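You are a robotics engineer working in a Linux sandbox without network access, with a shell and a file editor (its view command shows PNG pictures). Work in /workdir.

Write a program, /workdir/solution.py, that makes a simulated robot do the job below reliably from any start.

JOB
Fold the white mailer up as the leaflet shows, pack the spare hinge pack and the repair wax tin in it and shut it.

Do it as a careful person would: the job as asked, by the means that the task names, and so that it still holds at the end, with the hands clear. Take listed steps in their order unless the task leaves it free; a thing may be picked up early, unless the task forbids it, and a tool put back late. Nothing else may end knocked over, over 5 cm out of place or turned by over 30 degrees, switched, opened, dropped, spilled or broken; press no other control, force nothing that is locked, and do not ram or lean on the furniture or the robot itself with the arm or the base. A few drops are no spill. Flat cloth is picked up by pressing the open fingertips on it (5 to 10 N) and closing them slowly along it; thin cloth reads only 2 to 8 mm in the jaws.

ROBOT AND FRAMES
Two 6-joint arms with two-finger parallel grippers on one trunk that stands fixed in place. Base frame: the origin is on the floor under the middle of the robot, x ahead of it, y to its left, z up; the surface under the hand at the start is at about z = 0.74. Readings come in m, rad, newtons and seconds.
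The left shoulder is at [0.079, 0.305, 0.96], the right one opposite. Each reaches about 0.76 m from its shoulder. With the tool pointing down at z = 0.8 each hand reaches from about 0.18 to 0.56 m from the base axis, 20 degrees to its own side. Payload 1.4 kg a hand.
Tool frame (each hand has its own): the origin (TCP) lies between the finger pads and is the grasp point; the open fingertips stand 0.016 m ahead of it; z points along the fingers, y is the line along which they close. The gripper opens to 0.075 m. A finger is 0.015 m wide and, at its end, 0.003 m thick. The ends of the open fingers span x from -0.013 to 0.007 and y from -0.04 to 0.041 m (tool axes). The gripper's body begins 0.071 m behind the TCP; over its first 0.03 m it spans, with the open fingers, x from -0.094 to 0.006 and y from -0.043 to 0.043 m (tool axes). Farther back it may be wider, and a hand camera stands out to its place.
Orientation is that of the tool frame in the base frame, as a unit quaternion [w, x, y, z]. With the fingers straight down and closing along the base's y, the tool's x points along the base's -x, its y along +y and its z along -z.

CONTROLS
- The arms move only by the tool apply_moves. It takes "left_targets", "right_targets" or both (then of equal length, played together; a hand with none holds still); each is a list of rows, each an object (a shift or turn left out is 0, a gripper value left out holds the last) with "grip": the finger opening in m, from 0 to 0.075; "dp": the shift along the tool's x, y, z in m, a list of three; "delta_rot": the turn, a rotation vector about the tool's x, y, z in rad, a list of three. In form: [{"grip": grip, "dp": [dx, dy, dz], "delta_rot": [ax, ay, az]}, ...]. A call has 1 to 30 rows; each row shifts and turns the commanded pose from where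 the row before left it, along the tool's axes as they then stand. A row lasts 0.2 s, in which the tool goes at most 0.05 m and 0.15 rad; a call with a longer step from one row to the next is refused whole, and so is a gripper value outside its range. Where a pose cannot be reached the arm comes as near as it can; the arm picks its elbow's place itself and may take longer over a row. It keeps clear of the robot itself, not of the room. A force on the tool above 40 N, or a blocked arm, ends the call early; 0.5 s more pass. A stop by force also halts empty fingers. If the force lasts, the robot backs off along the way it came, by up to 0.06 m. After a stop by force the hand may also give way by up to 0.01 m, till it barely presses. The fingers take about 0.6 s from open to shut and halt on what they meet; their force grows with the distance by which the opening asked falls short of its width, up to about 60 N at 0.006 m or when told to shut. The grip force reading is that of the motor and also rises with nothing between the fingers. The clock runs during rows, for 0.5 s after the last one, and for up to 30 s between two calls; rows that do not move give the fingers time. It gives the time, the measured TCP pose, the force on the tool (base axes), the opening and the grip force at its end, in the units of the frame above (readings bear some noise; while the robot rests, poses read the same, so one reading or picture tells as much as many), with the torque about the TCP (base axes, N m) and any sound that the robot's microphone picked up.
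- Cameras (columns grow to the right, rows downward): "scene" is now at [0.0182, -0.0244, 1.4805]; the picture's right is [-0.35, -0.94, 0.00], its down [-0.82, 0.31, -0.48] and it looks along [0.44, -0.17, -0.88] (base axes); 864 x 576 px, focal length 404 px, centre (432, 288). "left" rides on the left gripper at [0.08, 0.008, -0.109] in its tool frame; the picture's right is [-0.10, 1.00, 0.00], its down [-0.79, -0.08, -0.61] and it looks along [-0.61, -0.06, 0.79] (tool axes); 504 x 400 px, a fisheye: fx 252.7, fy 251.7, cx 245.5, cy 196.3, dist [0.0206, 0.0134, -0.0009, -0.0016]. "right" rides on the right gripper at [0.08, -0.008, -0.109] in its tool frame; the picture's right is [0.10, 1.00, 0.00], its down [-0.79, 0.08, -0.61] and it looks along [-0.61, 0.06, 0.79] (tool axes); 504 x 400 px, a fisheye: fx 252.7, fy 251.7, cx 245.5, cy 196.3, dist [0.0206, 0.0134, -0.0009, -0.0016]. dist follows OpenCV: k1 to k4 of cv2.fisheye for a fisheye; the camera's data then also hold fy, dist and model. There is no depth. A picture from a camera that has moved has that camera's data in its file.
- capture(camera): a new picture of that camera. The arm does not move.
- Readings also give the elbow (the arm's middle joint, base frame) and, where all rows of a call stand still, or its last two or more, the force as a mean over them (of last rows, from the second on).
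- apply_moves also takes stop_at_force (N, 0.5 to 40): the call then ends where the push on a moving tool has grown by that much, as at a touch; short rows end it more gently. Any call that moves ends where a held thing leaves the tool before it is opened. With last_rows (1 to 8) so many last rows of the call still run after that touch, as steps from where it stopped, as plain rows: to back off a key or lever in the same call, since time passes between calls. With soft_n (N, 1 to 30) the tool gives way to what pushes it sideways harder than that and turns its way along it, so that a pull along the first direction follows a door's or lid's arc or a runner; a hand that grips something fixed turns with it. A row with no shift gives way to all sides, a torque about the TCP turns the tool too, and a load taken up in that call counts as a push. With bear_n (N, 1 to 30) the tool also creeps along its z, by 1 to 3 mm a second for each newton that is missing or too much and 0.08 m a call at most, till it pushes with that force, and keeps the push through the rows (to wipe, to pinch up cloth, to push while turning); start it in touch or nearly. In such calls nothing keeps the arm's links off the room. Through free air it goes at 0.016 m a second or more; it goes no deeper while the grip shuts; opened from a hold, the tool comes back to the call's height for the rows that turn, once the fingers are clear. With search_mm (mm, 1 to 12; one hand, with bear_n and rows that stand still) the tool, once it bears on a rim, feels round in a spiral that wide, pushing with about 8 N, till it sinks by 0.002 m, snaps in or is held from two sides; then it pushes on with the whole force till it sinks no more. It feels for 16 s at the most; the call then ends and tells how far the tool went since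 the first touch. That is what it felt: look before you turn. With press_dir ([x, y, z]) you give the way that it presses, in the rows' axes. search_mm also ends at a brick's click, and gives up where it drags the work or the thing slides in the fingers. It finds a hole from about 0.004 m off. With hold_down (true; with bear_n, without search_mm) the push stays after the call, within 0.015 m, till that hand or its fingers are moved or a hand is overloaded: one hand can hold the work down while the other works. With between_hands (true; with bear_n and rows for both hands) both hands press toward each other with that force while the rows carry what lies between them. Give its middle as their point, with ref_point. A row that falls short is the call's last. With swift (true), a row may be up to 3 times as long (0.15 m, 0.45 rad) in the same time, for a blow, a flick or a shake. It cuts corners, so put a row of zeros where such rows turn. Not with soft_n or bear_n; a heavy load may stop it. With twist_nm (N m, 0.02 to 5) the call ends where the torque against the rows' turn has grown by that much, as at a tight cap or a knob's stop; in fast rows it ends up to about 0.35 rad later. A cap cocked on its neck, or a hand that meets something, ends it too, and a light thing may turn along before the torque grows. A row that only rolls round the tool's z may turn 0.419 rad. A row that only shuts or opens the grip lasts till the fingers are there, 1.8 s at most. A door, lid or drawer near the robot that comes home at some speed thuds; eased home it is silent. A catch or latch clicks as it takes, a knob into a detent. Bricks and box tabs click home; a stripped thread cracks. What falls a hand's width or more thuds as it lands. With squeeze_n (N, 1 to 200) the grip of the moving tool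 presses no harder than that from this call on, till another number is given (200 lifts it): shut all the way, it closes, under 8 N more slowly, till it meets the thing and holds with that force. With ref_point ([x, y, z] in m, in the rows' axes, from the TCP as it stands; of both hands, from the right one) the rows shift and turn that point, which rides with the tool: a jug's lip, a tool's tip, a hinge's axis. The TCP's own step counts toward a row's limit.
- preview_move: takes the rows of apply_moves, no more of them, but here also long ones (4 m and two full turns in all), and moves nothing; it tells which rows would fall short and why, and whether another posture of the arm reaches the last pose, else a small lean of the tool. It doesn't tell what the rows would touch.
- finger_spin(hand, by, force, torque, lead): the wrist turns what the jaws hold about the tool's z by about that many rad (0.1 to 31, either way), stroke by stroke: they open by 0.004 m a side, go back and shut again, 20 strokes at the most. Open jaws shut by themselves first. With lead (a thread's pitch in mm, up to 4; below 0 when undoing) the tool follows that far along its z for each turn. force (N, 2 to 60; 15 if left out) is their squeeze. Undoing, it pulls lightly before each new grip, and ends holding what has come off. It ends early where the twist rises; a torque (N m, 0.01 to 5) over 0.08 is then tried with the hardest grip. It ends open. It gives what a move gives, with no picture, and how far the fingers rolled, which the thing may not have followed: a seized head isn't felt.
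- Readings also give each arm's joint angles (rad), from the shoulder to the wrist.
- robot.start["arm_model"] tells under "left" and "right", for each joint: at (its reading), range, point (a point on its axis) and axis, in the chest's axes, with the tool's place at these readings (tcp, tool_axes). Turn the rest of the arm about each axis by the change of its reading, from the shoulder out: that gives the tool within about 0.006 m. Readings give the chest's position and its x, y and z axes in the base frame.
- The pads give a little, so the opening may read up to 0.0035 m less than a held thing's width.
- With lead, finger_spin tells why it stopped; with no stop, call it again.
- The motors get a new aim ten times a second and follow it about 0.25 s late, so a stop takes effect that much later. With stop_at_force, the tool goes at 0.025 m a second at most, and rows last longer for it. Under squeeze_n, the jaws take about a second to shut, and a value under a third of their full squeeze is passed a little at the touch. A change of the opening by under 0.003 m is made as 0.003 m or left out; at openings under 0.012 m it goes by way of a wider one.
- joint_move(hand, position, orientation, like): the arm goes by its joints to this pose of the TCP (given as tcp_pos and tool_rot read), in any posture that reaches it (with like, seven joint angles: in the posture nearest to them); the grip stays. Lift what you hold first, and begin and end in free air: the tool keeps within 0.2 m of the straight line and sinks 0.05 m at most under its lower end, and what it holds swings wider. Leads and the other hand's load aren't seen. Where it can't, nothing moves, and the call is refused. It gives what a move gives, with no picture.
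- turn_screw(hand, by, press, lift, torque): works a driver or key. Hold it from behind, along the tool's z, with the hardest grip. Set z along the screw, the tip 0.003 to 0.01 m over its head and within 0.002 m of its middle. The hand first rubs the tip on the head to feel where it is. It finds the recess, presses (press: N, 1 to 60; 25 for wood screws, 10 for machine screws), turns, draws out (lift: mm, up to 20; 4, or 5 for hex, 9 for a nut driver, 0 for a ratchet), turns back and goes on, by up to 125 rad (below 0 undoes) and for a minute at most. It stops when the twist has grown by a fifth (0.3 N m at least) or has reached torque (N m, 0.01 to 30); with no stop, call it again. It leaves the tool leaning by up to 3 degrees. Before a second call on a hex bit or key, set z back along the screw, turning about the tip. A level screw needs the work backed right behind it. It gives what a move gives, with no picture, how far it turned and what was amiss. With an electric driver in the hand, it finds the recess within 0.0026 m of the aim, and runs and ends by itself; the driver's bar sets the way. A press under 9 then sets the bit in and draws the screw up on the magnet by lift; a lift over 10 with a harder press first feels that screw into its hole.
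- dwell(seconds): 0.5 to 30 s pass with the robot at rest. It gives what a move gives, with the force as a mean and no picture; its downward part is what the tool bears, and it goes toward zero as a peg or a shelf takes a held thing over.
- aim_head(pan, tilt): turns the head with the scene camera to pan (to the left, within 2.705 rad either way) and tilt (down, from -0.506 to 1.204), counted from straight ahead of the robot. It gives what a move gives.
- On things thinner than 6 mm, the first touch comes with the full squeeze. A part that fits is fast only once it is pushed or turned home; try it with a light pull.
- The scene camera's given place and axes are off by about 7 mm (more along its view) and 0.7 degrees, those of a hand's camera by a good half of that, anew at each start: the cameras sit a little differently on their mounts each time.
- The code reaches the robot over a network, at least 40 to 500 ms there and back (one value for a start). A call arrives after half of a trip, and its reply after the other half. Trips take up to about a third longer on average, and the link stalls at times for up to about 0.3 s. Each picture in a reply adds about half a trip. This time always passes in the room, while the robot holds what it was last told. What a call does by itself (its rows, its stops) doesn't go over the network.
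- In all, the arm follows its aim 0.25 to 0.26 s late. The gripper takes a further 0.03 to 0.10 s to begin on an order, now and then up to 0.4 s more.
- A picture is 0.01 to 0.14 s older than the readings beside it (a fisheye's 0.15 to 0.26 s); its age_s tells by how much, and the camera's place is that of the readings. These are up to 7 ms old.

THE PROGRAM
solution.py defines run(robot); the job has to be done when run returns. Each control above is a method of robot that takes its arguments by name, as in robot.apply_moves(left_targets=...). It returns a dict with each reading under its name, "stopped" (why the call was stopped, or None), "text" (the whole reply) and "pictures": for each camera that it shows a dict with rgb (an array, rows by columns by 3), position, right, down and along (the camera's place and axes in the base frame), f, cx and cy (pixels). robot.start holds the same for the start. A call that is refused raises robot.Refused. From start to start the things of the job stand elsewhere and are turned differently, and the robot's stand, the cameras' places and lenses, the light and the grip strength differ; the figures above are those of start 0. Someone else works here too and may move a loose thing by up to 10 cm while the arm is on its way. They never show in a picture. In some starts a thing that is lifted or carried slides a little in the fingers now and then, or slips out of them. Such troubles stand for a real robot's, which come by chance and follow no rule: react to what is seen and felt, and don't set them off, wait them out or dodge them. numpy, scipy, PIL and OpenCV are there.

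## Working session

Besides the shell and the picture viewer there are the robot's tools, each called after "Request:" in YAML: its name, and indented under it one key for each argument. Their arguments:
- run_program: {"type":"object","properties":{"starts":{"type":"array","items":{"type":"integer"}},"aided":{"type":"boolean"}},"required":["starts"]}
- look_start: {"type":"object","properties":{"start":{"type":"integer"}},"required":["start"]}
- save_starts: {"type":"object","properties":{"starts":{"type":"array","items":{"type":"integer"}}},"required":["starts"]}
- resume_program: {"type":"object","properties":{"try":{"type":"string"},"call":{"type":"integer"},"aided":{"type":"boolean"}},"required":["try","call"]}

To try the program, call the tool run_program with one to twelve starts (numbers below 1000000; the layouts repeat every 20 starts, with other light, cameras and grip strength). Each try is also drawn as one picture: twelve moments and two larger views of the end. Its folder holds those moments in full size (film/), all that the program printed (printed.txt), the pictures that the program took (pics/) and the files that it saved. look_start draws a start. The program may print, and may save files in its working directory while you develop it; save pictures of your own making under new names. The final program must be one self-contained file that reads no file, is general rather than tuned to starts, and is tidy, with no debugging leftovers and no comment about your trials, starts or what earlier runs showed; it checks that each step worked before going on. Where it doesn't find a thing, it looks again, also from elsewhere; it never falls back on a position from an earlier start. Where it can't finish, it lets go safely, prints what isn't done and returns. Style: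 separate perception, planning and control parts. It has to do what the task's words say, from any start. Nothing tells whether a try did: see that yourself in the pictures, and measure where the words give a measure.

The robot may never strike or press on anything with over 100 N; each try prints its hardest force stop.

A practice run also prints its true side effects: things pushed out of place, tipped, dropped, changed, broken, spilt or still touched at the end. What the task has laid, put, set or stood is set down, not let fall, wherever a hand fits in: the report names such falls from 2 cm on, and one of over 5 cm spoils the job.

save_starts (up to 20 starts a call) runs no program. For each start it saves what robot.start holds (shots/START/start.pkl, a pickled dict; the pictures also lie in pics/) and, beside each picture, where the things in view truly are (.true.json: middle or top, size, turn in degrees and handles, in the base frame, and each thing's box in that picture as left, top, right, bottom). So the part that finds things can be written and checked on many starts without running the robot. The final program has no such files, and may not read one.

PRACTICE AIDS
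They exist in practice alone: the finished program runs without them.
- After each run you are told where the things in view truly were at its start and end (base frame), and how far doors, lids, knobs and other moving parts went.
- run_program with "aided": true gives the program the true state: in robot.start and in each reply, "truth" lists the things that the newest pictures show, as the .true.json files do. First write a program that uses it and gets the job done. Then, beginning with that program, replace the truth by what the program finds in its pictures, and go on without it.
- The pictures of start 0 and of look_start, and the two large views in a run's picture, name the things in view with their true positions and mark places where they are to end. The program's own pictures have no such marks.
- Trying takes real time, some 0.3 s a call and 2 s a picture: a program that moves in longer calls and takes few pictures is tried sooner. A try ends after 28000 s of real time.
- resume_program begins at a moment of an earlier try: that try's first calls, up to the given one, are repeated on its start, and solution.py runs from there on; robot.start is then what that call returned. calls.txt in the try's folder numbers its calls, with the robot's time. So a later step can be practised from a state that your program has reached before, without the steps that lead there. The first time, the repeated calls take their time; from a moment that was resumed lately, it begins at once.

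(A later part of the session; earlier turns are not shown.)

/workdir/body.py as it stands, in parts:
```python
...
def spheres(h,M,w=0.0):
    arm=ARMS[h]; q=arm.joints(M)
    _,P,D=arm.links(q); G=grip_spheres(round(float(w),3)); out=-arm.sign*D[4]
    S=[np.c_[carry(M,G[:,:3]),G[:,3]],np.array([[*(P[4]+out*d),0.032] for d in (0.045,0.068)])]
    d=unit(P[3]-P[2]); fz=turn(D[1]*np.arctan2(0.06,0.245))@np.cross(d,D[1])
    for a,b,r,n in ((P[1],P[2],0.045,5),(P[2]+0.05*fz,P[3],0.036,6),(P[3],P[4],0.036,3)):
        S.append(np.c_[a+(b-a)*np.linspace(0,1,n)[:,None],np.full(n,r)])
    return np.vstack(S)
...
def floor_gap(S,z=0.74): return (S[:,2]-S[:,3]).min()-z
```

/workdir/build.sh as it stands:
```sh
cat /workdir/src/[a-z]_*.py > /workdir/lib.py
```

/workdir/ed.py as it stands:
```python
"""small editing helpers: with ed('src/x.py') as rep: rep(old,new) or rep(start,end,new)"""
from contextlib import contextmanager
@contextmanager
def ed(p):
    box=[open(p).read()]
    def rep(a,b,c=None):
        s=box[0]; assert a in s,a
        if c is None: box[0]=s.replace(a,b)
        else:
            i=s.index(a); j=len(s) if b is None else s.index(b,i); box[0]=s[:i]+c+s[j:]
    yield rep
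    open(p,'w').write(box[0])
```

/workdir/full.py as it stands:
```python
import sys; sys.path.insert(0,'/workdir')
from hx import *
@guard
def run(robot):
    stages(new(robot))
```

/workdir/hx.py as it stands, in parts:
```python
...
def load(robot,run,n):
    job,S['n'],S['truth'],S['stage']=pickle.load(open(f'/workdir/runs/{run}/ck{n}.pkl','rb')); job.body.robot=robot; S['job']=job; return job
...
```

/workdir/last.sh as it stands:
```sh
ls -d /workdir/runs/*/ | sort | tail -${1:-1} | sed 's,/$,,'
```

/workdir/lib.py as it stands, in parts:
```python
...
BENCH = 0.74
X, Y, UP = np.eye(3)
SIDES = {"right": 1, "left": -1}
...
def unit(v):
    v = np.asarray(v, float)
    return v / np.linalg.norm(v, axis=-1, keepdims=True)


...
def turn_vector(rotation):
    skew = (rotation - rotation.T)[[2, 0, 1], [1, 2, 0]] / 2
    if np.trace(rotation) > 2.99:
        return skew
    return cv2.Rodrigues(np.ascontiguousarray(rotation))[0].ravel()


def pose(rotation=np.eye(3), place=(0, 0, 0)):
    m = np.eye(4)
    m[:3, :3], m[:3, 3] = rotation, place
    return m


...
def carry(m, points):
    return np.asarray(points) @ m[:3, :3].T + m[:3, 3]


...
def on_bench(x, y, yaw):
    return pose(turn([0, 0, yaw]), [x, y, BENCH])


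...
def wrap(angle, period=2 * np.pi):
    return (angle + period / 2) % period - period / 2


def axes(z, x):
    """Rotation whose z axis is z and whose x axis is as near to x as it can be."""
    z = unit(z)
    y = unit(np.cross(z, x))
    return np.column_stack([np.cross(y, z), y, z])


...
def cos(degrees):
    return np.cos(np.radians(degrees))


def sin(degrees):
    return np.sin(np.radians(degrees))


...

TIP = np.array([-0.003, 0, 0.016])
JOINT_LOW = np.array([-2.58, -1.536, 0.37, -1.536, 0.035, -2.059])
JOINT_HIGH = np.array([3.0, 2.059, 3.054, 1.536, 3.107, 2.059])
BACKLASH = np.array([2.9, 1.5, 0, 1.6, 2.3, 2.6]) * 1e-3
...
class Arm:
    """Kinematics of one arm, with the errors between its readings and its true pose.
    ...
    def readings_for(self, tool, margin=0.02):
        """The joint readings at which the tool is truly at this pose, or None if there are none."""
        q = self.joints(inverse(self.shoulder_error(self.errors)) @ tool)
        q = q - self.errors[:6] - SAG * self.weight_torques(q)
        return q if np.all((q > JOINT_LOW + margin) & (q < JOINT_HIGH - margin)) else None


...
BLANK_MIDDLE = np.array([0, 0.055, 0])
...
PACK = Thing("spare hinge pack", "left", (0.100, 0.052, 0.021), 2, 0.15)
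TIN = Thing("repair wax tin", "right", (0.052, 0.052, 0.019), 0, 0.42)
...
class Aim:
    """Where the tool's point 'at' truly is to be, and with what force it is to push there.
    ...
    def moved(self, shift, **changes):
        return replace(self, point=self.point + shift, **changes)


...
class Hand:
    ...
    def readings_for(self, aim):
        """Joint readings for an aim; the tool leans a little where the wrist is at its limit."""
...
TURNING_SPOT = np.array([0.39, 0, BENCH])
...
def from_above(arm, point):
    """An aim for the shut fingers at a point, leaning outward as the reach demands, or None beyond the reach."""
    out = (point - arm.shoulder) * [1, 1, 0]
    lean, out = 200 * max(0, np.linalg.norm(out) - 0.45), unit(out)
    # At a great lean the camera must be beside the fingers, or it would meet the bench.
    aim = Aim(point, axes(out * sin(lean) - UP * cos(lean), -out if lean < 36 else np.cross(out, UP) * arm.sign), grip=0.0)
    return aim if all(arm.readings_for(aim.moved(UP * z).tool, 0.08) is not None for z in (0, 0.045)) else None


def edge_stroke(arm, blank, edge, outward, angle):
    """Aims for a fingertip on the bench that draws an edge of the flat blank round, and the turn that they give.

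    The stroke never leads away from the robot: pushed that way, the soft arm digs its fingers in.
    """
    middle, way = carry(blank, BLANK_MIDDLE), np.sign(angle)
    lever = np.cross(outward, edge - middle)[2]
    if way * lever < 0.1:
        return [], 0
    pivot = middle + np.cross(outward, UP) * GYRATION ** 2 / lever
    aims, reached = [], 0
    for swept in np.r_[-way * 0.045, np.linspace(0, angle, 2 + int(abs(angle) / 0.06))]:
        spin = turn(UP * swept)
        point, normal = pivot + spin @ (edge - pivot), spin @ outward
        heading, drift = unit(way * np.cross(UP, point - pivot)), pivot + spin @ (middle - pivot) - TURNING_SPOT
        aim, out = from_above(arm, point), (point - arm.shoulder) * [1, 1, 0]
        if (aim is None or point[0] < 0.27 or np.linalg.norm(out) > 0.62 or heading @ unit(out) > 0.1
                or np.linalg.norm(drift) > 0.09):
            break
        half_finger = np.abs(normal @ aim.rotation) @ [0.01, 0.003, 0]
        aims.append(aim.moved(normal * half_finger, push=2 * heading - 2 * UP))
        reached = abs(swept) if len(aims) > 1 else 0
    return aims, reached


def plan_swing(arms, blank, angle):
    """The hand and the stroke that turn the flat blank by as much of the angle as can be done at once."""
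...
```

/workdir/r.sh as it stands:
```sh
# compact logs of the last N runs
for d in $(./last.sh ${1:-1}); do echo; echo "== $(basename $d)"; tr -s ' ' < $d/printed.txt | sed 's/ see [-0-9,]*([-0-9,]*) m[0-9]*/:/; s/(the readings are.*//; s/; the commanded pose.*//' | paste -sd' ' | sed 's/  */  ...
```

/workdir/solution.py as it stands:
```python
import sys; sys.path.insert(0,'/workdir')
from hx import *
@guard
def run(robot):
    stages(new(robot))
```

Request:
run_program:
  starts: [44,26,27,30,22,20]
  aided: true

```text
start 44: the program ran to its end; ended at 1977 s after 885 calls; force stops 0; side effects: none; picture: runs/086_start44/film.png
truly, at the start (base frame, m): white mailer middle [0.494, -0.126, 0.741], turned 156.0 degrees; spare hinge pack middle [0.384, 0.162, 0.75], turned -70.0 degrees; white mailer inside top [0.492, -0.13, 0.743], turned 156.0 degrees; repair wax tin middle [0.49, -0.499, 0.749], turned 114.0 degrees; white mailer right inner wall middle [0.301, -0.038, 0.741], turned to 0.0 degrees (shut 90.0, open 0.0); white mailer right wall top middle [0.333, -0.053, 0.741], turned to 0.0 degrees (shut 90.0, open 0.0); white mailer right outer wall middle [0.366, -0.068, 0.741], turned to 0.0 degrees (shut 90.0, open 0.0); white mailer right lid wing middle [0.302, -0.256, 0.741], turned to 0.0 degrees (shut 90.0, open 0.0); white mailer right front ear middle [0.412, 0.019, 0.741], turned to -0.0 degrees (shut 90.0, open 0.0); white mailer right back ear middle [0.331, -0.159, 0.741], turned to 0.0 degrees (shut 90.0, open 0.0); white mailer lid middle [0.413, -0.305, 0.741], turned to 0.0 degrees (shut 90.0, open 0.0); white mailer back wall middle [0.453, -0.216, 0.741], turned to -0.0 degrees (shut 90.0, open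 0.0); white mailer tuck flap middle [0.374, -0.39, 0.741], turned to -0.0 degrees (shut 90.0, open 0.0); white mailer front wall middle [0.535, -0.036, 0.741], turned to 0.0 degrees (shut 90.0, open 0.0); white mailer left lid wing middle [0.523, -0.356, 0.741], turned to 0.0 degrees (shut 90.0, open 0.0); white mailer left back ear middle [0.576, -0.271, 0.741], turned to 0.0 degrees (shut 90.0, open 0.0)
truly, at the end (base frame, m): white mailer middle [0.386, -0.002, 0.741], turned -92.0 degrees; spare hinge pack middle [0.392, 0.039, 0.753], turned -3.0 degrees; white mailer right wall top middle [0.381, -0.107, 0.807], turned to 89.2 degrees (shut 90.0, open 0.0)
truly, parts that move: white mailer right inner wall turns from 90 (shut) to 0 (open) degrees: 0 at the start, -0.1 to 109.8 on the way, 90.2 at the end; white mailer right wall top turns from 90 (shut) to 0 (open) degrees: 0 at the start, -0.1 to 98.9 on the way, 89.2 at the end; white mailer right outer wall turns from 90 (shut) to 0 (open) degrees: 0 at the start, -5.6 to 90.4 on the way, 89.6 at the end; white mailer right lid wing turns from 90 (shut) to 0 (open) degrees: 0 at the start, 0 to 169.1 on the way, 90.1 at the end; white mailer right front ear turns from 90 (shut) to 0 (open) degrees: -0 at the start, -70.3 to 171.1 on the way, 89.6 at the end; white mailer right back ear turns from 90 (shut) to 0 (open) degrees: 0 at the start, -30.8 to 172 on the way, 89.6 at the end; white mailer lid turns from 90 (shut) to 0 (open) degrees: 0 at the start, -3.5 to 91.5 on the way, 91.5 at the end; white mailer back wall turns from 90 (shut) to 0 (open) degrees: -0 at the start, -0 to 149.2 on the way, 90.6 at the end

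start 26: the program ran to its end; ended at 86 s after 43 calls; force stops 0; side effects: none; picture: runs/086_start26/film.png
truly, at the start (base frame, m): white mailer middle [0.454, -0.044, 0.741], turned -119.0 degrees; spare hinge pack middle [0.665, 0.25, 0.75], turned 115.0 degrees; white mailer inside top [0.458, -0.046, 0.743], turned -119.0 degrees; repair wax tin middle [0.554, -0.379, 0.749], turned 55.0 degrees; white mailer right inner wall middle [0.352, -0.23, 0.741], turned to 0.0 degrees (shut 90.0, open 0.0); white mailer right wall top middle [0.369, -0.199, 0.741], turned to 0.0 degrees (shut 90.0, open 0.0); white mailer left front ear middle [0.433, 0.121, 0.741], turned to -0.0 degrees (shut 90.0, open 0.0); white mailer right back ear middle [0.475, -0.209, 0.741], turned to 0.0 degrees (shut 90.0, open 0.0); white mailer right outer wall middle [0.386, -0.168, 0.741], turned to 0.0 degrees (shut 90.0, open 0.0)
truly, at the end (base frame, m): white mailer middle [0.454, -0.044, 0.741], turned -119.0 degrees; spare hinge pack middle [0.665, 0.25, 0.75], turned 115.0 degrees; white mailer inside top [0.458, -0.046, 0.743], turned -119.0 degrees; repair wax tin middle [0.554, -0.379, 0.749], turned 55.0 degrees; white mailer right inner wall middle [0.352, -0.23, 0.741], turned to 0.0 degrees (shut 90.0, open 0.0); white mailer right wall top middle [0.369, -0.199, 0.741], turned to 0.0 degrees (shut 90.0, open 0.0); white mailer right outer wall middle [0.386, -0.168, 0.741], turned to 0.0 degrees (shut 90.0, open 0.0); white mailer right front ear middle [0.304, -0.115, 0.741], turned to -0.0 degrees (shut 90.0, open 0.0); white mailer right back ear middle [0.475, -0.209, 0.741], turned to 0.0 degrees (shut 90.0, open 0.0)
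truly, parts that move: white mailer right inner wall turns from 90 (shut) to 0 (open) degrees: 0 at the start, 0 to 0 on the way, 0 at the end; white mailer right wall top turns from 90 (shut) to 0 (open) degrees: 0 at the start, 0 to 0 on the way, 0 at the end; white mailer left front ear turns from 90 (shut) to 0 (open) degrees: -0 at the start, -0 to -0 on the way, -0 at the end; white mailer right back ear turns from 90 (shut) to 0 (open) degrees: 0 at the start, 0 to 0 on the way, 0 at the end; white mailer right outer wall turns from 90 (shut) to 0 (open) degrees: 0 at the start, 0 to 0 on the way, 0 at the end; white mailer right front ear turns from 90 (shut) to 0 (open) degrees: -0 at the start, -0 to -0 on the way, -0 at the end; white mailer back wall turns from 90 (shut) to 0 (open) degrees: -0 at the start, -0 to -0 on the way, -0 at the end; white mailer right lid wing turns from 90 (shut) to 0 (open) degrees: 0 at the start, 0 to 0 on the way, 0 at the end

start 27: the program ran to its end; ended at 1610 s after 766 calls; force stops 0; side effects: none; picture: runs/086_start27/film.png
truly, at the start (base frame, m): white mailer middle [0.348, -0.082, 0.741], turned -80.0 degrees; spare hinge pack middle [0.376, 0.283, 0.75], turned 69.0 degrees; white mailer inside top [0.352, -0.081, 0.743], turned -80.0 degrees; repair wax tin middle [0.483, -0.503, 0.749], turned -126.0 degrees; white mailer left outer wall middle [0.324, 0.057, 0.741], turned to 0.0 degrees (shut 90.0, open 0.0); white mailer left front ear middle [0.229, 0.035, 0.741], turned to -0.0 degrees (shut 90.0, open 0.0); white mailer left wall top middle [0.318, 0.093, 0.741], turned to 0.0 degrees (shut 90.0, open 0.0); white mailer left inner wall middle [0.313, 0.127, 0.741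], turned to 0.0 degrees (shut 90.0, open 0.0); white mailer left back ear middle [0.422, 0.067, 0.741], turned to 0.0 degrees (shut 90.0, open 0.0); white mailer front wall middle [0.25, -0.098, 0.741], turned to 0.0 degrees (shut 90.0, open 0.0); white mailer right front ear middle [0.274, -0.231, 0.741], turned to -0.0 degrees (shut 90.0, open 0.0); white mailer back wall middle [0.446, -0.065, 0.741], turned to -0.0 degrees (shut 90.0, open 0.0); white mailer right outer wall middle [0.371, -0.221, 0.741], turned to 0.0 degrees (shut 90.0, open 0.0); white mailer right wall top middle [0.377, -0.256, 0.741], turned to 0.0 degrees (shut 90.0, open 0.0); white mailer right inner wall middle [0.383, -0.291, 0.741], turned to 0.0 degrees (shut 90.0, open 0.0); white mailer left lid wing middle [0.523, 0.071, 0.741], turned to 0.0 degrees (shut 90.0, open 0.0)
truly, at the end (base frame, m): white mailer middle [0.388, 0.005, 0.741], turned -88.0 degrees; spare hinge pack middle [0.389, 0.046, 0.753], turned 2.0 degrees; white mailer left wall top middle [0.385, 0.11, 0.806], turned to 93.7 degrees (shut 90.0, open 0.0)
truly, parts that move: white mailer left outer wall turns from 90 (shut) to 0 (open) degrees: 0 at the start, -0.1 to 90.4 on the way, 89.6 at the end; white mailer left front ear turns from 90 (shut) to 0 (open) degrees: -0 at the start, -68.9 to 168.9 on the way, 89.6 at the end; white mailer left wall top turns from 90 (shut) to 0 (open) degrees: 0 at the start, -0.4 to 99.4 on the way, 93.7 at the end; white mailer left inner wall turns from 90 (shut) to 0 (open) degrees: 0 at the start, 0 to 106.6 on the way, 85.7 at the end; white mailer left back ear turns from 90 (shut) to 0 (open) degrees: 0 at the start, -26 to 169.4 on the way, 89.6 at the end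; white mailer front wall turns from 90 (shut) to 0 (open) degrees: 0 at the start, 0 to 158.4 on the way, 89.3 at the end; white mailer right front ear turns from 90 (shut) to 0 (open) degrees: -0 at the start, -68.9 to 172 on the way, 89.6 at the end; white mailer back wall turns from 90 (shut) to 0 (open) degrees: -0 at the start, -0 to 147.9 on the way, 91 at the end

start 30: the program ran to its end; ended at 1531 s after 743 calls; force stops 0; side effects: none; picture: runs/086_start30/film.png
truly, at the start (base frame, m): white mailer middle [0.377, -0.113, 0.741], turned -81.0 degrees; spare hinge pack middle [0.267, 0.236, 0.75], turned -94.0 degrees; white mailer inside top [0.381, -0.112, 0.743], turned -81.0 degrees; repair wax tin middle [0.395, -0.543, 0.749], turned -162.0 degrees; white mailer left front ear middle [0.259, 0.005, 0.741], turned to -0.0 degrees (shut 90.0, open 0.0); white mailer left outer wall middle [0.354, 0.026, 0.741], turned to 0.0 degrees (shut 90.0, open 0.0); white mailer left wall top middle [0.349, 0.062, 0.741], turned to 0.0 degrees (shut 90.0, open 0.0); white mailer left inner wall middle [0.343, 0.097, 0.741], turned to 0.0 degrees (shut 90.0, open 0.0); white mailer right front ear middle [0.302, -0.262, 0.741], turned to -0.0 degrees (shut 90.0, open 0.0); white mailer front wall middle [0.279, -0.129, 0.741], turned to 0.0 degrees (shut 90.0, open 0.0); white mailer left back ear middle [0.452, 0.036, 0.741], turned to 0.0 degrees (shut 90.0, open 0.0); white mailer right outer wall middle [0.399, -0.252, 0.741], turned to 0.0 degrees (shut 90.0, open 0.0); white mailer right wall top middle [0.405, -0.288, 0.741], turned to 0.0 degrees (shut 90.0, open 0.0); white mailer right inner wall middle [0.411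, -0.322, 0.741], turned to 0.0 degrees (shut 90.0, open 0.0); white mailer back wall middle [0.475, -0.097, 0.741], turned to -0.0 degrees (shut 90.0, open 0.0); white mailer right back ear middle [0.495, -0.231, 0.741], turned to 0.0 degrees (shut 90.0, open 0.0)
truly, at the end (base frame, m): white mailer middle [0.401, 0.004, 0.741], turned -88.0 degrees; spare hinge pack middle [0.408, 0.042, 0.753], turned 2.0 degrees
truly, parts that move: white mailer left front ear turns from 90 (shut) to 0 (open) degrees: -0 at the start, -64.4 to 171.1 on the way, 89.6 at the end; white mailer left outer wall turns from 90 (shut) to 0 (open) degrees: 0 at the start, -0.4 to 90.4 on the way, 89.6 at the end; white mailer left wall top turns from 90 (shut) to 0 (open) degrees: 0 at the start, -0.4 to 99.5 on the way, 93.8 at the end; white mailer left inner wall turns from 90 (shut) to 0 (open) degrees: 0 at the start, 0 to 107.1 on the way, 85.6 at the end; white mailer right front ear turns from 90 (shut) to 0 (open) degrees: -0 at the start, -64.6 to 169.8 on the way, 89.6 at the end; white mailer front wall turns from 90 (shut) to 0 (open) degrees: 0 at the start, 0 to 157.2 on the way, 89.3 at the end; white mailer left back ear turns from 90 (shut) to 0 (open) degrees: 0 at the start, -28.7 to 172 on the way, 89.6 at the end; white mailer right outer wall turns from 90 (shut) to 0 (open) degrees: 0 at the start, -7.7 to 90.4 on the way, 89.6 at the end

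start 22: the program ran to its end; ended at 1697 s after 837 calls; force stops 0; side effects: none; picture: runs/086_start22/film.png
truly, at the start (base frame, m): white mailer middle [0.453, -0.042, 0.741], turned 77.0 degrees; spare hinge pack middle [0.342, 0.272, 0.75], turned 5.0 degrees; white mailer inside top [0.45, -0.042, 0.743], turned 77.0 degrees; repair wax tin middle [0.415, -0.485, 0.749], turned 168.0 degrees; white mailer left inner wall middle [0.406, -0.249, 0.741], turned to 0.0 degrees (shut 90.0, open 0.0); white mailer left wall top middle [0.414, -0.215, 0.741], turned to 0.0 degrees (shut 90.0, open 0.0); white mailer left outer wall middle [0.422, -0.18, 0.741], turned to 0.0 degrees (shut 90.0, open 0.0); white mailer left back ear middle [0.328, -0.152, 0.741], turned to 0.0 degrees (shut 90.0, open 0.0); white mailer right lid wing middle [0.287, 0.12, 0.741], turned to 0.0 degrees (shut 90.0, open 0.0); white mailer lid middle [0.262, 0.001, 0.741], turned to 0.0 degrees (shut 90.0, open 0.0); white mailer left front ear middle [0.519, -0.196, 0.741], turned to -0.0 degrees (shut 90.0, open 0.0); white mailer tuck flap middle [0.17, 0.022, 0.741], turned to -0.0 degrees (shut 90.0, open 0.0); white mailer back wall middle [0.357, -0.02, 0.741], turned to -0.0 degrees (shut 90.0, open 0.0); white mailer right back ear middle [0.388, 0.111, 0.741], turned to 0.0 degrees (shut 90.0, open 0.0); white mailer left lid wing middle [0.234, -0.117, 0.741], turned to 0.0 degrees (shut 90.0, open 0.0); white mailer right outer wall middle [0.485, 0.095, 0.741], turned to 0.0 degrees (shut 90.0, open 0.0)
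truly, at the end (base frame, m): white mailer middle [0.379, 0.001, 0.741], turned -88.0 degrees; spare hinge pack middle [0.381, 0.043, 0.753], turned 2.0 degrees
truly, parts that move: white mailer left inner wall turns from 90 (shut) to 0 (open) degrees: 0 at the start, 0 to 107 on the way, 85.4 at the end; white mailer left wall top turns from 90 (shut) to 0 (open) degrees: 0 at the start, -0.4 to 98.9 on the way, 93.9 at the end; white mailer left outer wall turns from 90 (shut) to 0 (open) degrees: 0 at the start, -0.4 to 90.4 on the way, 89.6 at the end; white mailer left back ear turns from 90 (shut) to 0 (open) degrees: 0 at the start, -27 to 172 on the way, 89.6 at the end; white mailer right lid wing turns from 90 (shut) to 0 (open) degrees: 0 at the start, 0 to 169.6 on the way, 91.4 at the end; white mailer lid turns from 90 (shut) to 0 (open) degrees: 0 at the start, -3.8 to 91.4 on the way, 91.4 at the end; white mailer left front ear turns from 90 (shut) to 0 (open) degrees: -0 at the start, -62.5 to 171.5 on the way, 89.6 at the end; white mailer tuck flap turns from 90 (shut) to 0 (open) degrees: -0 at the start, -0.5 to 112.3 on the way, 88.2 at the end

start 20: the program ran to its end; ended at 1617 s after 773 calls; force stops 0; side effects: none; picture: runs/086_start20/film.png
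truly, at the start (base frame, m): white mailer middle [0.388, -0.162, 0.741], turned -52.0 degrees; spare hinge pack middle [0.351, 0.258, 0.75], turned 98.0 degrees; white mailer inside top [0.391, -0.16, 0.743], turned -52.0 degrees; repair wax tin middle [0.471, -0.55, 0.749], turned -140.0 degrees; white mailer right front ear middle [0.392, -0.329, 0.741], turned to -0.0 degrees (shut 90.0, open 0.0); white mailer front wall middle [0.309, -0.223, 0.741], turned to 0.0 degrees (shut 90.0, open 0.0); white mailer right outer wall middle [0.474, -0.274, 0.741], turned to 0.0 degrees (shut 90.0, open 0.0); white mailer right wall top middle [0.495, -0.303, 0.741], turned to 0.0 degrees (shut 90.0, open 0.0); white mailer right inner wall middle [0.517, -0.331, 0.741], turned to 0.0 degrees (shut 90.0, open 0.0); white mailer left front ear middle [0.228, -0.115, 0.741], turned to -0.0 degrees (shut 90.0, open 0.0); white mailer right back ear middle [0.547, -0.21, 0.741], turned to 0.0 degrees (shut 90.0, open 0.0); white mailer back wall middle [0.466, -0.102, 0.741], turned to -0.0 degrees (shut 90.0, open 0.0); white mailer left outer wall middle [0.302, -0.051, 0.741], turned to 0.0 degrees (shut 90.0, open 0.0); white mailer left wall top middle [0.28, -0.022, 0.741], turned to 0.0 degrees (shut 90.0, open 0.0); white mailer left lid wing middle [0.471, 0.054, 0.741], turned to 0.0 degrees (shut 90.0, open 0.0); white mailer left inner wall middle [0.258, 0.006, 0.741], turned to 0.0 degrees (shut 90.0, open 0.0)
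truly, at the end (base frame, m): white mailer middle [0.393, -0.001, 0.741], turned -90.0 degrees; spare hinge pack middle [0.397, 0.039, 0.753], turned 179.0 degrees
truly, parts that move: white mailer right front ear turns from 90 (shut) to 0 (open) degrees: -0 at the start, -58.6 to 170.1 on the way, 89.6 at the end; white mailer front wall turns from 90 (shut) to 0 (open) degrees: 0 at the start, 0 to 155.4 on the way, 89.4 at the end; white mailer right outer wall turns from 90 (shut) to 0 (open) degrees: 0 at the start, -6.4 to 90.4 on the way, 89.6 at the end; white mailer right wall top turns from 90 (shut) to 0 (open) degrees: 0 at the start, 0 to 99 on the way, 87.7 at the end; white mailer right inner wall turns from 90 (shut) to 0 (open) degrees: 0 at the start, 0 to 104.2 on the way, 91.6 at the end; white mailer left front ear turns from 90 (shut) to 0 (open) degrees: -0 at the start, -58.3 to 172 on the way, 89.6 at the end; white mailer right back ear turns from 90 (shut) to 0 (open) degrees: 0 at the start, -26.4 to 170.3 on the way, 89.6 at the end; white mailer back wall turns from 90 (shut) to 0 (open) degrees: -0 at the start, -0 to 147.7 on the way, 90.7 at the end
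```

```bash
cd /workdir; sh r.sh 6; echo; cat runs/086_start26/printed.txt | head; tail -20 runs/086_start26/calls.txt | cut -c1-200
```

```text
== 086_start20
: 173 r lift_wall front : F14 rfe13 203 r front_wall : F88 rfe-26 lfe-29 242 l HFW : F88 256 r lift_wall back : O23 B21 rbe10 287 r back_wall : O0 B83 rbe-2 lbe-8 319 l HFW : F88 333 r back_ear 168 : B70 rbe89 355 r front_ear 168 : B70 rfe93 378 l back_ear 168 : B71 lbe98 402 l front_ear 168 : B71 lfe99(95) 424 l SBW : B84 436 r lift : ro6 rt15 462 l SBW : B84 473 r roll ! 496 CLICK : B87 ro89 rt83 ri15 507 r seat : ro89 ri12 : 520 l lift : lo5 lt15 543 l roll ! 566 CLICK : lo88 lt51(81) li44 579 l seat : lo88 lt53(91) li44 : 591 pack left : at [-43. 6. 13.] -179.0 0 612 pack right : at [39. 2. 12.] -105.0 0 633 l wing 170 : lw90 669 r wing 170 : rw90 707 r bend_tuck 83 : T42 729 r shut_lid : L60 T108 side L90 T75 {'lid': 91, 'tuck': 0} END 773 t1617 @393,-1,741,-90 

== 086_start22
: 251 r lift_wall front : F13 rfe15 281 r front_wall : F87 rfe-29 lfe-32(-30) 319 l HFW : F87 334 r lift_wall back : B24 364 r back_wall : B84 rbe-4 lbe-9 399 l HFW : F87 414 r back_ear 168 : B70 rbe90 436 r front_ear 168 : B70 rfe93 458 l back_ear 168 : B67 lbe97 484 l front_ear 168 : B67 lfe94 506 l SBW : B85 518 r lift : ro7 rt14 542 r roll ! 563 CLICK : B88 ro88 rt88 ri17 574 r seat : ro88 ri15 : 587 l lift : lo5 lt14 610 l roll ! 631 CLICK : lo88 lt55(80) li45 643 l seat : lo88 lt85(90) li15 : 655 pack left : at [-40. -0. 13.] 3.0 0 674 pack right : at [41. 2. 12.] -162.0 0 693 l wing 170 : lw89 732 r wing 170 : rw92 770 r bend_tuck 83 : T40 792 r shut_lid : L56 T108 side L90 T75 {'lid': 91, 'tuck': 0} END 837 t1697 @379,1,741,-88 

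== 086_start26
TROUBLE 43 [0.666 0.255 0.761] is out of reach 

== 086_start27
: 143 r lift_wall front : F14 rfe13 174 r front_wall : F90 rfe-33 lfe-33 212 l HFW : F90 225 r lift_wall back : B23 257 r back_wall : B83 T2 rbe-3 lbe-9 289 l HFW : F89 303 r back_ear 168 : B71 rbe89 325 r front_ear 168 : B70 rfe95 348 l back_ear 168 : B72 lbe90 372 l front_ear 168 : B72 lfe94(92) 396 l SBW : B84 407 r lift : ro8 rt13 431 l SBW : B84 lbe98 443 r roll ! 467 CLICK : B87 ro88 rt86 ri12 478 r seat : ro88 ri13 : 490 l lift : lo6 lt14 514 l roll ! 535 CLICK : lo89 lt56(80) li43 548 l seat : lo88 lt55(89) li45 : 561 pack left 561 l HFW : F90 : at [-46. 3. 13.] 1.0 0 594 pack right : at [36. 4. 12.] -102.0 0 615 l wing 170 : lw94(90) 652 r wing 170 : rw90 lw97(90) 694 r bend_tuck 83 : T40 lw99(90) 717 r shut_lid : L59 T108 side L91 T78 {'lid': 91, 'tuck': 0} END 766 t1610 @388,5,741,-89 

== 086_start30
: 154 r lift_wall front : F14 rfe14(18) 183 r front_wall : F88 rfe-30 lfe-31 222 l HFW : F88 238 r lift_wall back : B24 269 r back_wall : B84 T1 rbe-4 lbe-10 304 l HFW : F89 318 r back_ear 168 : B70 rbe90 340 r front_ear 168 : B70 rfe94 362 l back_ear 168 : B71 lbe91 386 l front_ear 168 : B72 lfe96 409 l SBW : B86 lbe97 421 r lift : ro7 rt13 444 r roll ! 466 CLICK : B88 ro88 rt83 ri15 478 r seat : ro88 ri15 : 491 l lift : lo5 lt15 514 l roll ! 535 CLICK : lo89 lt53 li45 548 l seat : lo88 lt51(90) li45 : 562 pack left : at [-38. 8. 13.] 2.0 0 581 pack right : at [41. 3. 12.] -127.0 0 602 l wing 170 : lw87 637 r wing 170 : rw91 673 r bend_tuck 83 : T39 695 r shut_lid : L63 T108 side L91 T75 {'lid': 91, 'tuck': 0} END 743 t1531 @399,6,741,-88 

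== 086_start44
: 264 r lift_wall front : F14 rfe15 293 r front_wall : F90 rfe-33 lfe-36(-34) 334 l HFW : F89 347 r lift_wall back the right hand's jaws stand at 0.0 mm : B-0 rbe10 372 r lift_wall back : B25 rbe14 404 r back_wall : B85 rbe-5 lbe-12 438 l HFW : F89 451 r back_ear 168 : B70 rbe91 473 r front_ear 168 : B71 rfe92 494 l back_ear 168 : B70 lbe100 517 l front_ear 168 : B70 lfe97 539 l SBW : B87 551 r lift : ro10 rt13 574 r roll ! 595 CLICK : B88 ro88 rt84(81) ri18 606 r seat : ro88 rt84(89) ri18 : 618 l lift : lo5 lt15 642 l roll ! 664 CLICK : lo88 lt49 li41 675 l seat : lo88 lt46 li48 : 687 pack left 687 l HFW : F89 : at [-40. 5. 13.] -2.0 0 721 pack right : at [42. 4. 12.] 132.0 0 740 l wing 170 : lw89 778 r wing 170 : rw91 813 r bend_tuck 83 : T37 837 r shut_lid : L59 T108 side L91 T75 {'lid': 92, 'tuck': 88} END 885 t1977 @386,-2,741,-92 

TROUBLE 43 [0.666 0.255 0.761] is out of reach
                                                                                                                                                                                                                                                                                                                                                                                                                                                                                                                                                                                                                                                                                                                                                                                                                                                                                                                                                                                                                                                                                                                                                                                                                                                                                                                                                                                                                                                                                                                                                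                                                                                                                                                                                                                                                                                                                                                                                                                                                                                                                                                                                                                                                                                                                                                                                                                                                                                                                                                                                                                                                                                                                                                                                                                                                                                                                                                                                                                                                                                                                                                                        
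24 48.5 s apply_moves
25 48.6 s capture
26 51.7 s apply_moves
27 51.8 s capture
28 57.3 s apply_moves
29 57.4 s capture
30 62.3 s apply_moves
31 62.4 s capture
32 65.1 s apply_moves
33 65.5 s capture
34 68.9 s apply_moves
35 69.1 s capture
36 72.9 s apply_moves
37 73.0 s capture
38 76.9 s apply_moves
39 77.0 s capture
40 82.7 s apply_moves
41 83.5 s joint_move
42 84.3 s capture
43 85.5 s capture
```

View /workdir/runs/086_start26/film.png

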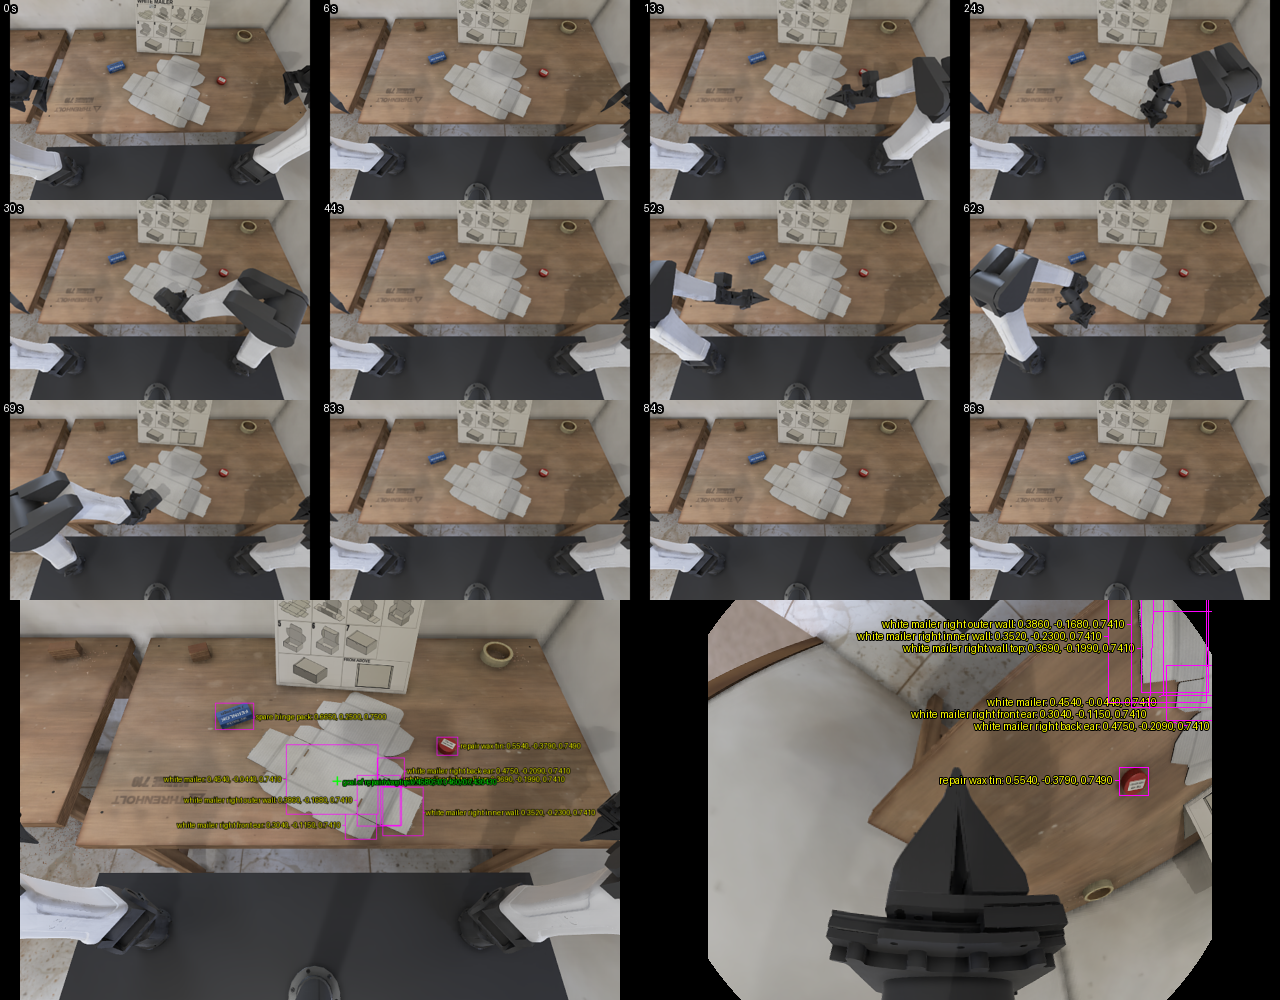

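```bash
cd /workdir
cat > tmp/reach.py <<'E'
import sys; sys.path.insert(0,'/workdir')
from mock import *
import json,glob
for n in range(20):
    T={}
    for f in glob.glob(f'shots/{n}/**/*.true.json',recursive=True):
        d=json.load(open(f)); d=d if isinstance(d,list) else d.get('things',d)
        for t in d:
            if isinstance(t,dict) and t['name'] in(PACK.name,TIN.name): T[t['name']]=t['centre']
    print(n,[(np.round(T[t.name][:2],2).tolist(),round(np.hypot(*(np.array(T[t.name])-Arm(t.hand).shoulder)[:2]),2)) for t in (PACK,TIN) if t.name in T],end='; ' if n%3!=2 else '\n')
print()
arm=Arm('left')
for r in np.arange(0.2,0.78,0.04):
    s=''
    for kind in (0,1):
        ok=[]
        for l in range(-20,80,2):
            out=X; p=arm.shoulder*[1,1,0]+[r,0,0.76]
            aim=Aim(p,axes(out*sin(l)-UP*cos(l),-out if kind==0 else np.cross(out,UP)*arm.sign))
            if all(arm.readings_for(aim.moved(UP*z).tool,0.08) is not None for z in (0,0.045)) and body.floor_gap(body.spheres('left',aim.moved(-UP*.018).tool)[2:][np.r_[:12,14:60]])>0.006: ok.append(l)
        s+=f'  kind{kind}: {ok[:1]+ok[-1:]}'
    print(f'{r:.2f}',f'now {200*max(0,r-.45):.0f}',s)
E
python tmp/reach.py
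```

```text
0 [([0.35, 0.26], np.float64(0.29)), ([0.47, -0.55], np.float64(0.48))]; 1 [([0.36, 0.3], np.float64(0.3)), ([0.56, -0.42], np.float64(0.51))]; 2 [([0.34, 0.27], np.float64(0.28)), ([0.42, -0.48], np.float64(0.4))]
3 [([0.54, 0.35], np.float64(0.48)), ([0.38, -0.23], np.float64(0.32))]; 4 [([0.38, 0.16], np.float64(0.35)), ([0.49, -0.5], np.float64(0.47))]; 5 [([0.59, 0.37], np.float64(0.53)), ([0.49, -0.4], np.float64(0.44))]
6 [([0.66, 0.25], np.float64(0.61)), ([0.55, -0.38], np.float64(0.5))]; 7 [([0.38, 0.28], np.float64(0.32)), ([0.48, -0.5], np.float64(0.47))]; 8 [([0.48, 0.3], np.float64(0.42)), ([0.43, -0.36], np.float64(0.38))]
9 [([0.34, 0.23], np.float64(0.29)), ([0.37, -0.34], np.float64(0.31))]; 10 [([0.27, 0.24], np.float64(0.22)), ([0.4, -0.54], np.float64(0.41))]; 11 [([0.35, 0.37], np.float64(0.3)), ([0.49, -0.22], np.float64(0.44))]
12 [([0.23, 0.36], np.float64(0.18)), ([0.44, -0.3], np.float64(0.38))]; 13 [([0.49, 0.46], np.float64(0.46)), ([0.55, -0.35], np.float64(0.49))]; 14 [([0.29, 0.17], np.float64(0.27)), ([0.32, -0.45], np.float64(0.3))]
15 [([0.57, 0.23], np.float64(0.51)), ([0.54, -0.46], np.float64(0.51))]; 16 [([0.37, 0.17], np.float64(0.34)), ([0.44, -0.52], np.float64(0.43))]; 17 [([0.24, 0.28], np.float64(0.18)), ([0.33, -0.44], np.float64(0.31))]
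18 [([0.42, 0.35], np.float64(0.36)), ([0.29, -0.39], np.float64(0.24))]; 19 [([0.38, 0.52], np.float64(0.39)), ([0.35, -0.18], np.float64(0.31))]; 
0.20 now 0   kind0: []  kind1: []
0.24 now 0   kind0: []  kind1: []
0.28 now 0   kind0: []  kind1: []
0.32 now 0   kind0: []  kind1: []
0.36 now 0   kind0: []  kind1: []
0.40 now 0   kind0: []  kind1: []
0.44 now 0   kind0: []  kind1: []
0.48 now 6   kind0: []  kind1: []
0.52 now 14   kind0: []  kind1: []
0.56 now 22   kind0: []  kind1: []
0.60 now 30   kind0: []  kind1: []
0.64 now 38   kind0: []  kind1: []
0.68 now 46   kind0: []  kind1: []
0.72 now 54   kind0: []  kind1: []
0.76 now 62   kind0: []  kind1: []
```

```bash
cd /workdir; cat > tmp/reach.py <<'E'
import sys; sys.path.insert(0,'/workdir')
from mock import *
arm=Arm('left')
for r in np.arange(0.16,0.80,0.03):
    s=''
    for kind in (0,1):
        ok=[]
        for l in range(-20,86,2):
            out=X; p=arm.shoulder*[1,1,0]+[r,0,0.76]
            aim=Aim(p,axes(out*sin(l)-UP*cos(l),-out if kind==0 else np.cross(out,UP)*arm.sign))
            Sp=body.spheres('left',aim.tool)
            if all(arm.readings_for(aim.moved(UP*z).tool,0.08) is not None for z in (0,0.045)) and body.floor_gap(Sp[Sp[:,3]>.0075])>0.02: ok.append(l)
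        s+=f'  kind{kind}: {ok[:1]+ok[-1:]}'
    print(f'{r:.2f}',f'now {200*max(0,r-.45):.0f}',s)
E
python tmp/reach.py; python - <<'E'
import pickle,sys
sys.path.insert(0,'/workdir')
from lib import *
import glob
np.set_printoptions(precision=3,suppress=True,linewidth=200)
for f in ('086_start22/ck251','086_start20/ck173','086_start27/ck143','086_start30/ck154','086_start44/ck264'):
    j=pickle.load(open(f'runs/{f}.pkl','rb'))[0]
    for h in j.hands.values(): print(h.arm.errors[:12])
E
```

```text
0.16 now 0   kind0: [-20, 18]  kind1: [-20, 12]
0.19 now 0   kind0: [-20, 26]  kind1: [-20, 18]
0.22 now 0   kind0: [-20, 32]  kind1: [-20, 24]
0.25 now 0   kind0: [-20, 38]  kind1: [-20, 30]
0.28 now 0   kind0: [-20, 44]  kind1: [-20, 38]
0.31 now 0   kind0: [-20, 48]  kind1: [-20, 48]
0.34 now 0   kind0: [-20, 48]  kind1: [-20, 54]
0.37 now 0   kind0: [-18, 48]  kind1: [-20, 56]
0.40 now 0   kind0: [-14, 48]  kind1: [-18, 60]
0.43 now 0   kind0: [-10, 48]  kind1: [-14, 62]
0.46 now 2   kind0: [-4, 48]  kind1: [-10, 64]
0.49 now 8   kind0: [2, 48]  kind1: [-6, 64]
0.52 now 14   kind0: [10, 48]  kind1: [0, 64]
0.55 now 20   kind0: [16, 48]  kind1: [8, 64]
0.58 now 26   kind0: [22, 48]  kind1: [14, 64]
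0.61 now 32   kind0: [30, 48]  kind1: [20, 64]
0.64 now 38   kind0: [36, 48]  kind1: [28, 64]
0.67 now 44   kind0: [42, 48]  kind1: [34, 64]
0.70 now 50   kind0: []  kind1: [42, 64]
0.73 now 56   kind0: []  kind1: [52, 64]
0.76 now 62   kind0: []  kind1: []
0.79 now 68   kind0: []  kind1: []
[-0.001  0.003  0.005 -0.016 -0.003 -0.063 -0.004  0.003 -0.001  0.002 -0.019 -0.003]
[ 0.001 -0.001  0.006 -0.026 -0.     0.1   -0.005  0.005 -0.002  0.004 -0.022 -0.002]
[ 0.003  0.008  0.01  -0.017  0.008  0.007 -0.001 -0.005  0.001  0.003 -0.023  0.008]
[ 0.     0.006  0.008  0.049  0.026  0.027  0.01  -0.005 -0.002 -0.002 -0.021 -0.001]
[ 0.    -0.003  0.005 -0.014  0.006 -0.    -0.005 -0.005  0.     0.001 -0.011  0.001]
[ 0.004  0.002  0.008  0.081  0.028 -0.054  0.018 -0.007 -0.005  0.    -0.02  -0.009]
[ 0.001  0.007  0.005 -0.017 -0.006  0.015 -0.003 -0.002  0.     0.001 -0.02   0.003]
[ 0.002  0.006  0.005 -0.03   0.026  0.031 -0.007 -0.001  0.002 -0.002 -0.017 -0.004]
[ 0.001  0.002  0.012 -0.013 -0.006  0.052  0.    -0.005  0.001  0.002 -0.017  0.003]
[-0.002 -0.001  0.004  0.002 -0.019 -0.     0.001  0.002  0.001 -0.003 -0.009  0.003]
```

```bash
cd /workdir; cat > tmp/sw.py <<'E'
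import sys; sys.path.insert(0,'/workdir')
from lib import *
rng=np.random.default_rng(0); out=[]; mix=0
for k in range(6):
    arms={h:Arm(h) for h in SIDES}
    for a in arms.values(): a.errors[3]=rng.uniform(-.08,.08); a.errors[10]=-.02
    row=[]
    for yaw in range(-80,270,25):
        b=on_bench(*(TURNING_SPOT[:2]+rng.uniform(-.015,.015,2)),np.radians(yaw))@pose(place=-BLANK_MIDDLE)
        try:
            n,aims=plan_swing(arms,b,wrap(np.radians(-88-yaw))); row.append(len(aims))
            mix+=max(np.linalg.norm(turn_vector(a.rotation.T@c.rotation)) for a,c in zip(aims,aims[1:]))>.5
        except Trouble: row.append(0)
    print(row)
print('mix',mix)
E
python tmp/sw.py; python - <<'E'
from ed import ed
with ed('src/f_planning.py') as rep:
    rep('''    lean, out = 200 * max(0, np.linalg.norm(out) - 0.45), unit(out)
    # At a great lean the camera must be beside the fingers, or it would meet the bench.
    aim = Aim(point, axes(out * sin(lean) - UP * cos(lean), -out if lean < 36 else np.cross(out, UP) * arm.sign), grip=0.0)
    return aim if all(arm.readings_for(aim.moved(UP * z).tool, 0.08) is not None for z in (0, 0.045)) else None
''','''    least, out = np.clip(200 * (np.linalg.norm(out) - 0.45), 0, 52), unit(out)
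    for camera in (-out, np.cross(out, UP) * arm.sign):
        for tilt in (least, least + 4, least + 8):
            aim = Aim(point, axes(out * sin(tilt) - UP * cos(tilt), camera), grip=0.0)
            reached = all(arm.readings_for(aim.moved(UP * z).tool, 0.08) is not None for z in (0, 0.045))
            if reached and carry(aim.tool, CAMERA)[2] > BENCH + 0.05:
                return aim
    return None
''')
    rep("np.linalg.norm(out) > 0.62","np.linalg.norm(out) > 0.6")
with ed('src/b_arm.py') as rep:
    rep("TIP = np.array([-0.003, 0, 0.016])\n","TIP = np.array([-0.003, 0, 0.016])\nCAMERA = np.array([0.08, 0, -0.109])\n")
E
sh build.sh; python tmp/sw.py
```

```text
[5, 12, 16, 11, 12, 10, 9, 13, 8, 8, 12, 16, 17, 10]
[5, 12, 16, 13, 11, 9, 9, 12, 8, 8, 12, 16, 15, 10]
[5, 12, 15, 14, 12, 9, 9, 12, 9, 9, 11, 14, 16, 10]
[5, 12, 15, 12, 11, 8, 9, 12, 8, 8, 12, 16, 18, 10]
[5, 12, 16, 14, 12, 9, 9, 12, 9, 9, 12, 14, 13, 10]
[5, 12, 16, 13, 11, 9, 9, 12, 9, 8, 10, 15, 16, 10]
mix 0
[5, 12, 16, 11, 12, 10, 9, 13, 8, 7, 12, 11, 17, 10]
[5, 12, 16, 13, 11, 9, 9, 12, 8, 8, 12, 10, 15, 10]
[5, 12, 15, 11, 6, 8, 9, 12, 9, 9, 11, 11, 16, 10]
[5, 12, 15, 12, 11, 8, 9, 12, 8, 8, 12, 12, 18, 10]
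[5, 12, 16, 10, 12, 9, 9, 12, 9, 9, 12, 12, 13, 10]
[5, 12, 16, 13, 11, 8, 9, 12, 9, 8, 10, 13, 16, 10]
mix 0
```

```bash
cd /workdir; sed -i 's/np.linalg.norm(out) > 0.6$/np.linalg.norm(out) > 0.61/; s/np.linalg.norm(out) > 0.6 /np.linalg.norm(out) > 0.61 /' src/f_planning.py; grep -n "0.61" src/f_planning.py; sh build.sh; python tmp/sw.py; cp full.py solution.py; awk 'length>120{c++} END{print c}' lib.py; awk '{print length}' lib.py | sort -n | tail -3
```

```text
118:        if (aim is None or point[0] < 0.27 or np.linalg.norm(out) > 0.61 or heading @ unit(out) > 0.1
131:             ((168, -100), (1, 0)), ((130, -129), (0.08, -1)), ((155, 121), (0.49, 0.87)), ((135, 159), (0.79, -0.61))]
[5, 12, 16, 11, 12, 10, 9, 13, 8, 7, 12, 11, 17, 10]
[5, 12, 16, 13, 11, 9, 9, 12, 8, 8, 12, 16, 15, 10]
[5, 12, 15, 11, 12, 8, 9, 12, 9, 9, 11, 14, 16, 10]
[5, 12, 15, 12, 11, 8, 9, 12, 8, 8, 12, 12, 18, 10]
[5, 12, 16, 10, 12, 9, 9, 12, 9, 9, 12, 14, 13, 10]
[5, 12, 16, 13, 11, 8, 9, 12, 9, 8, 10, 13, 16, 10]
mix 0
37
137
140
140
```

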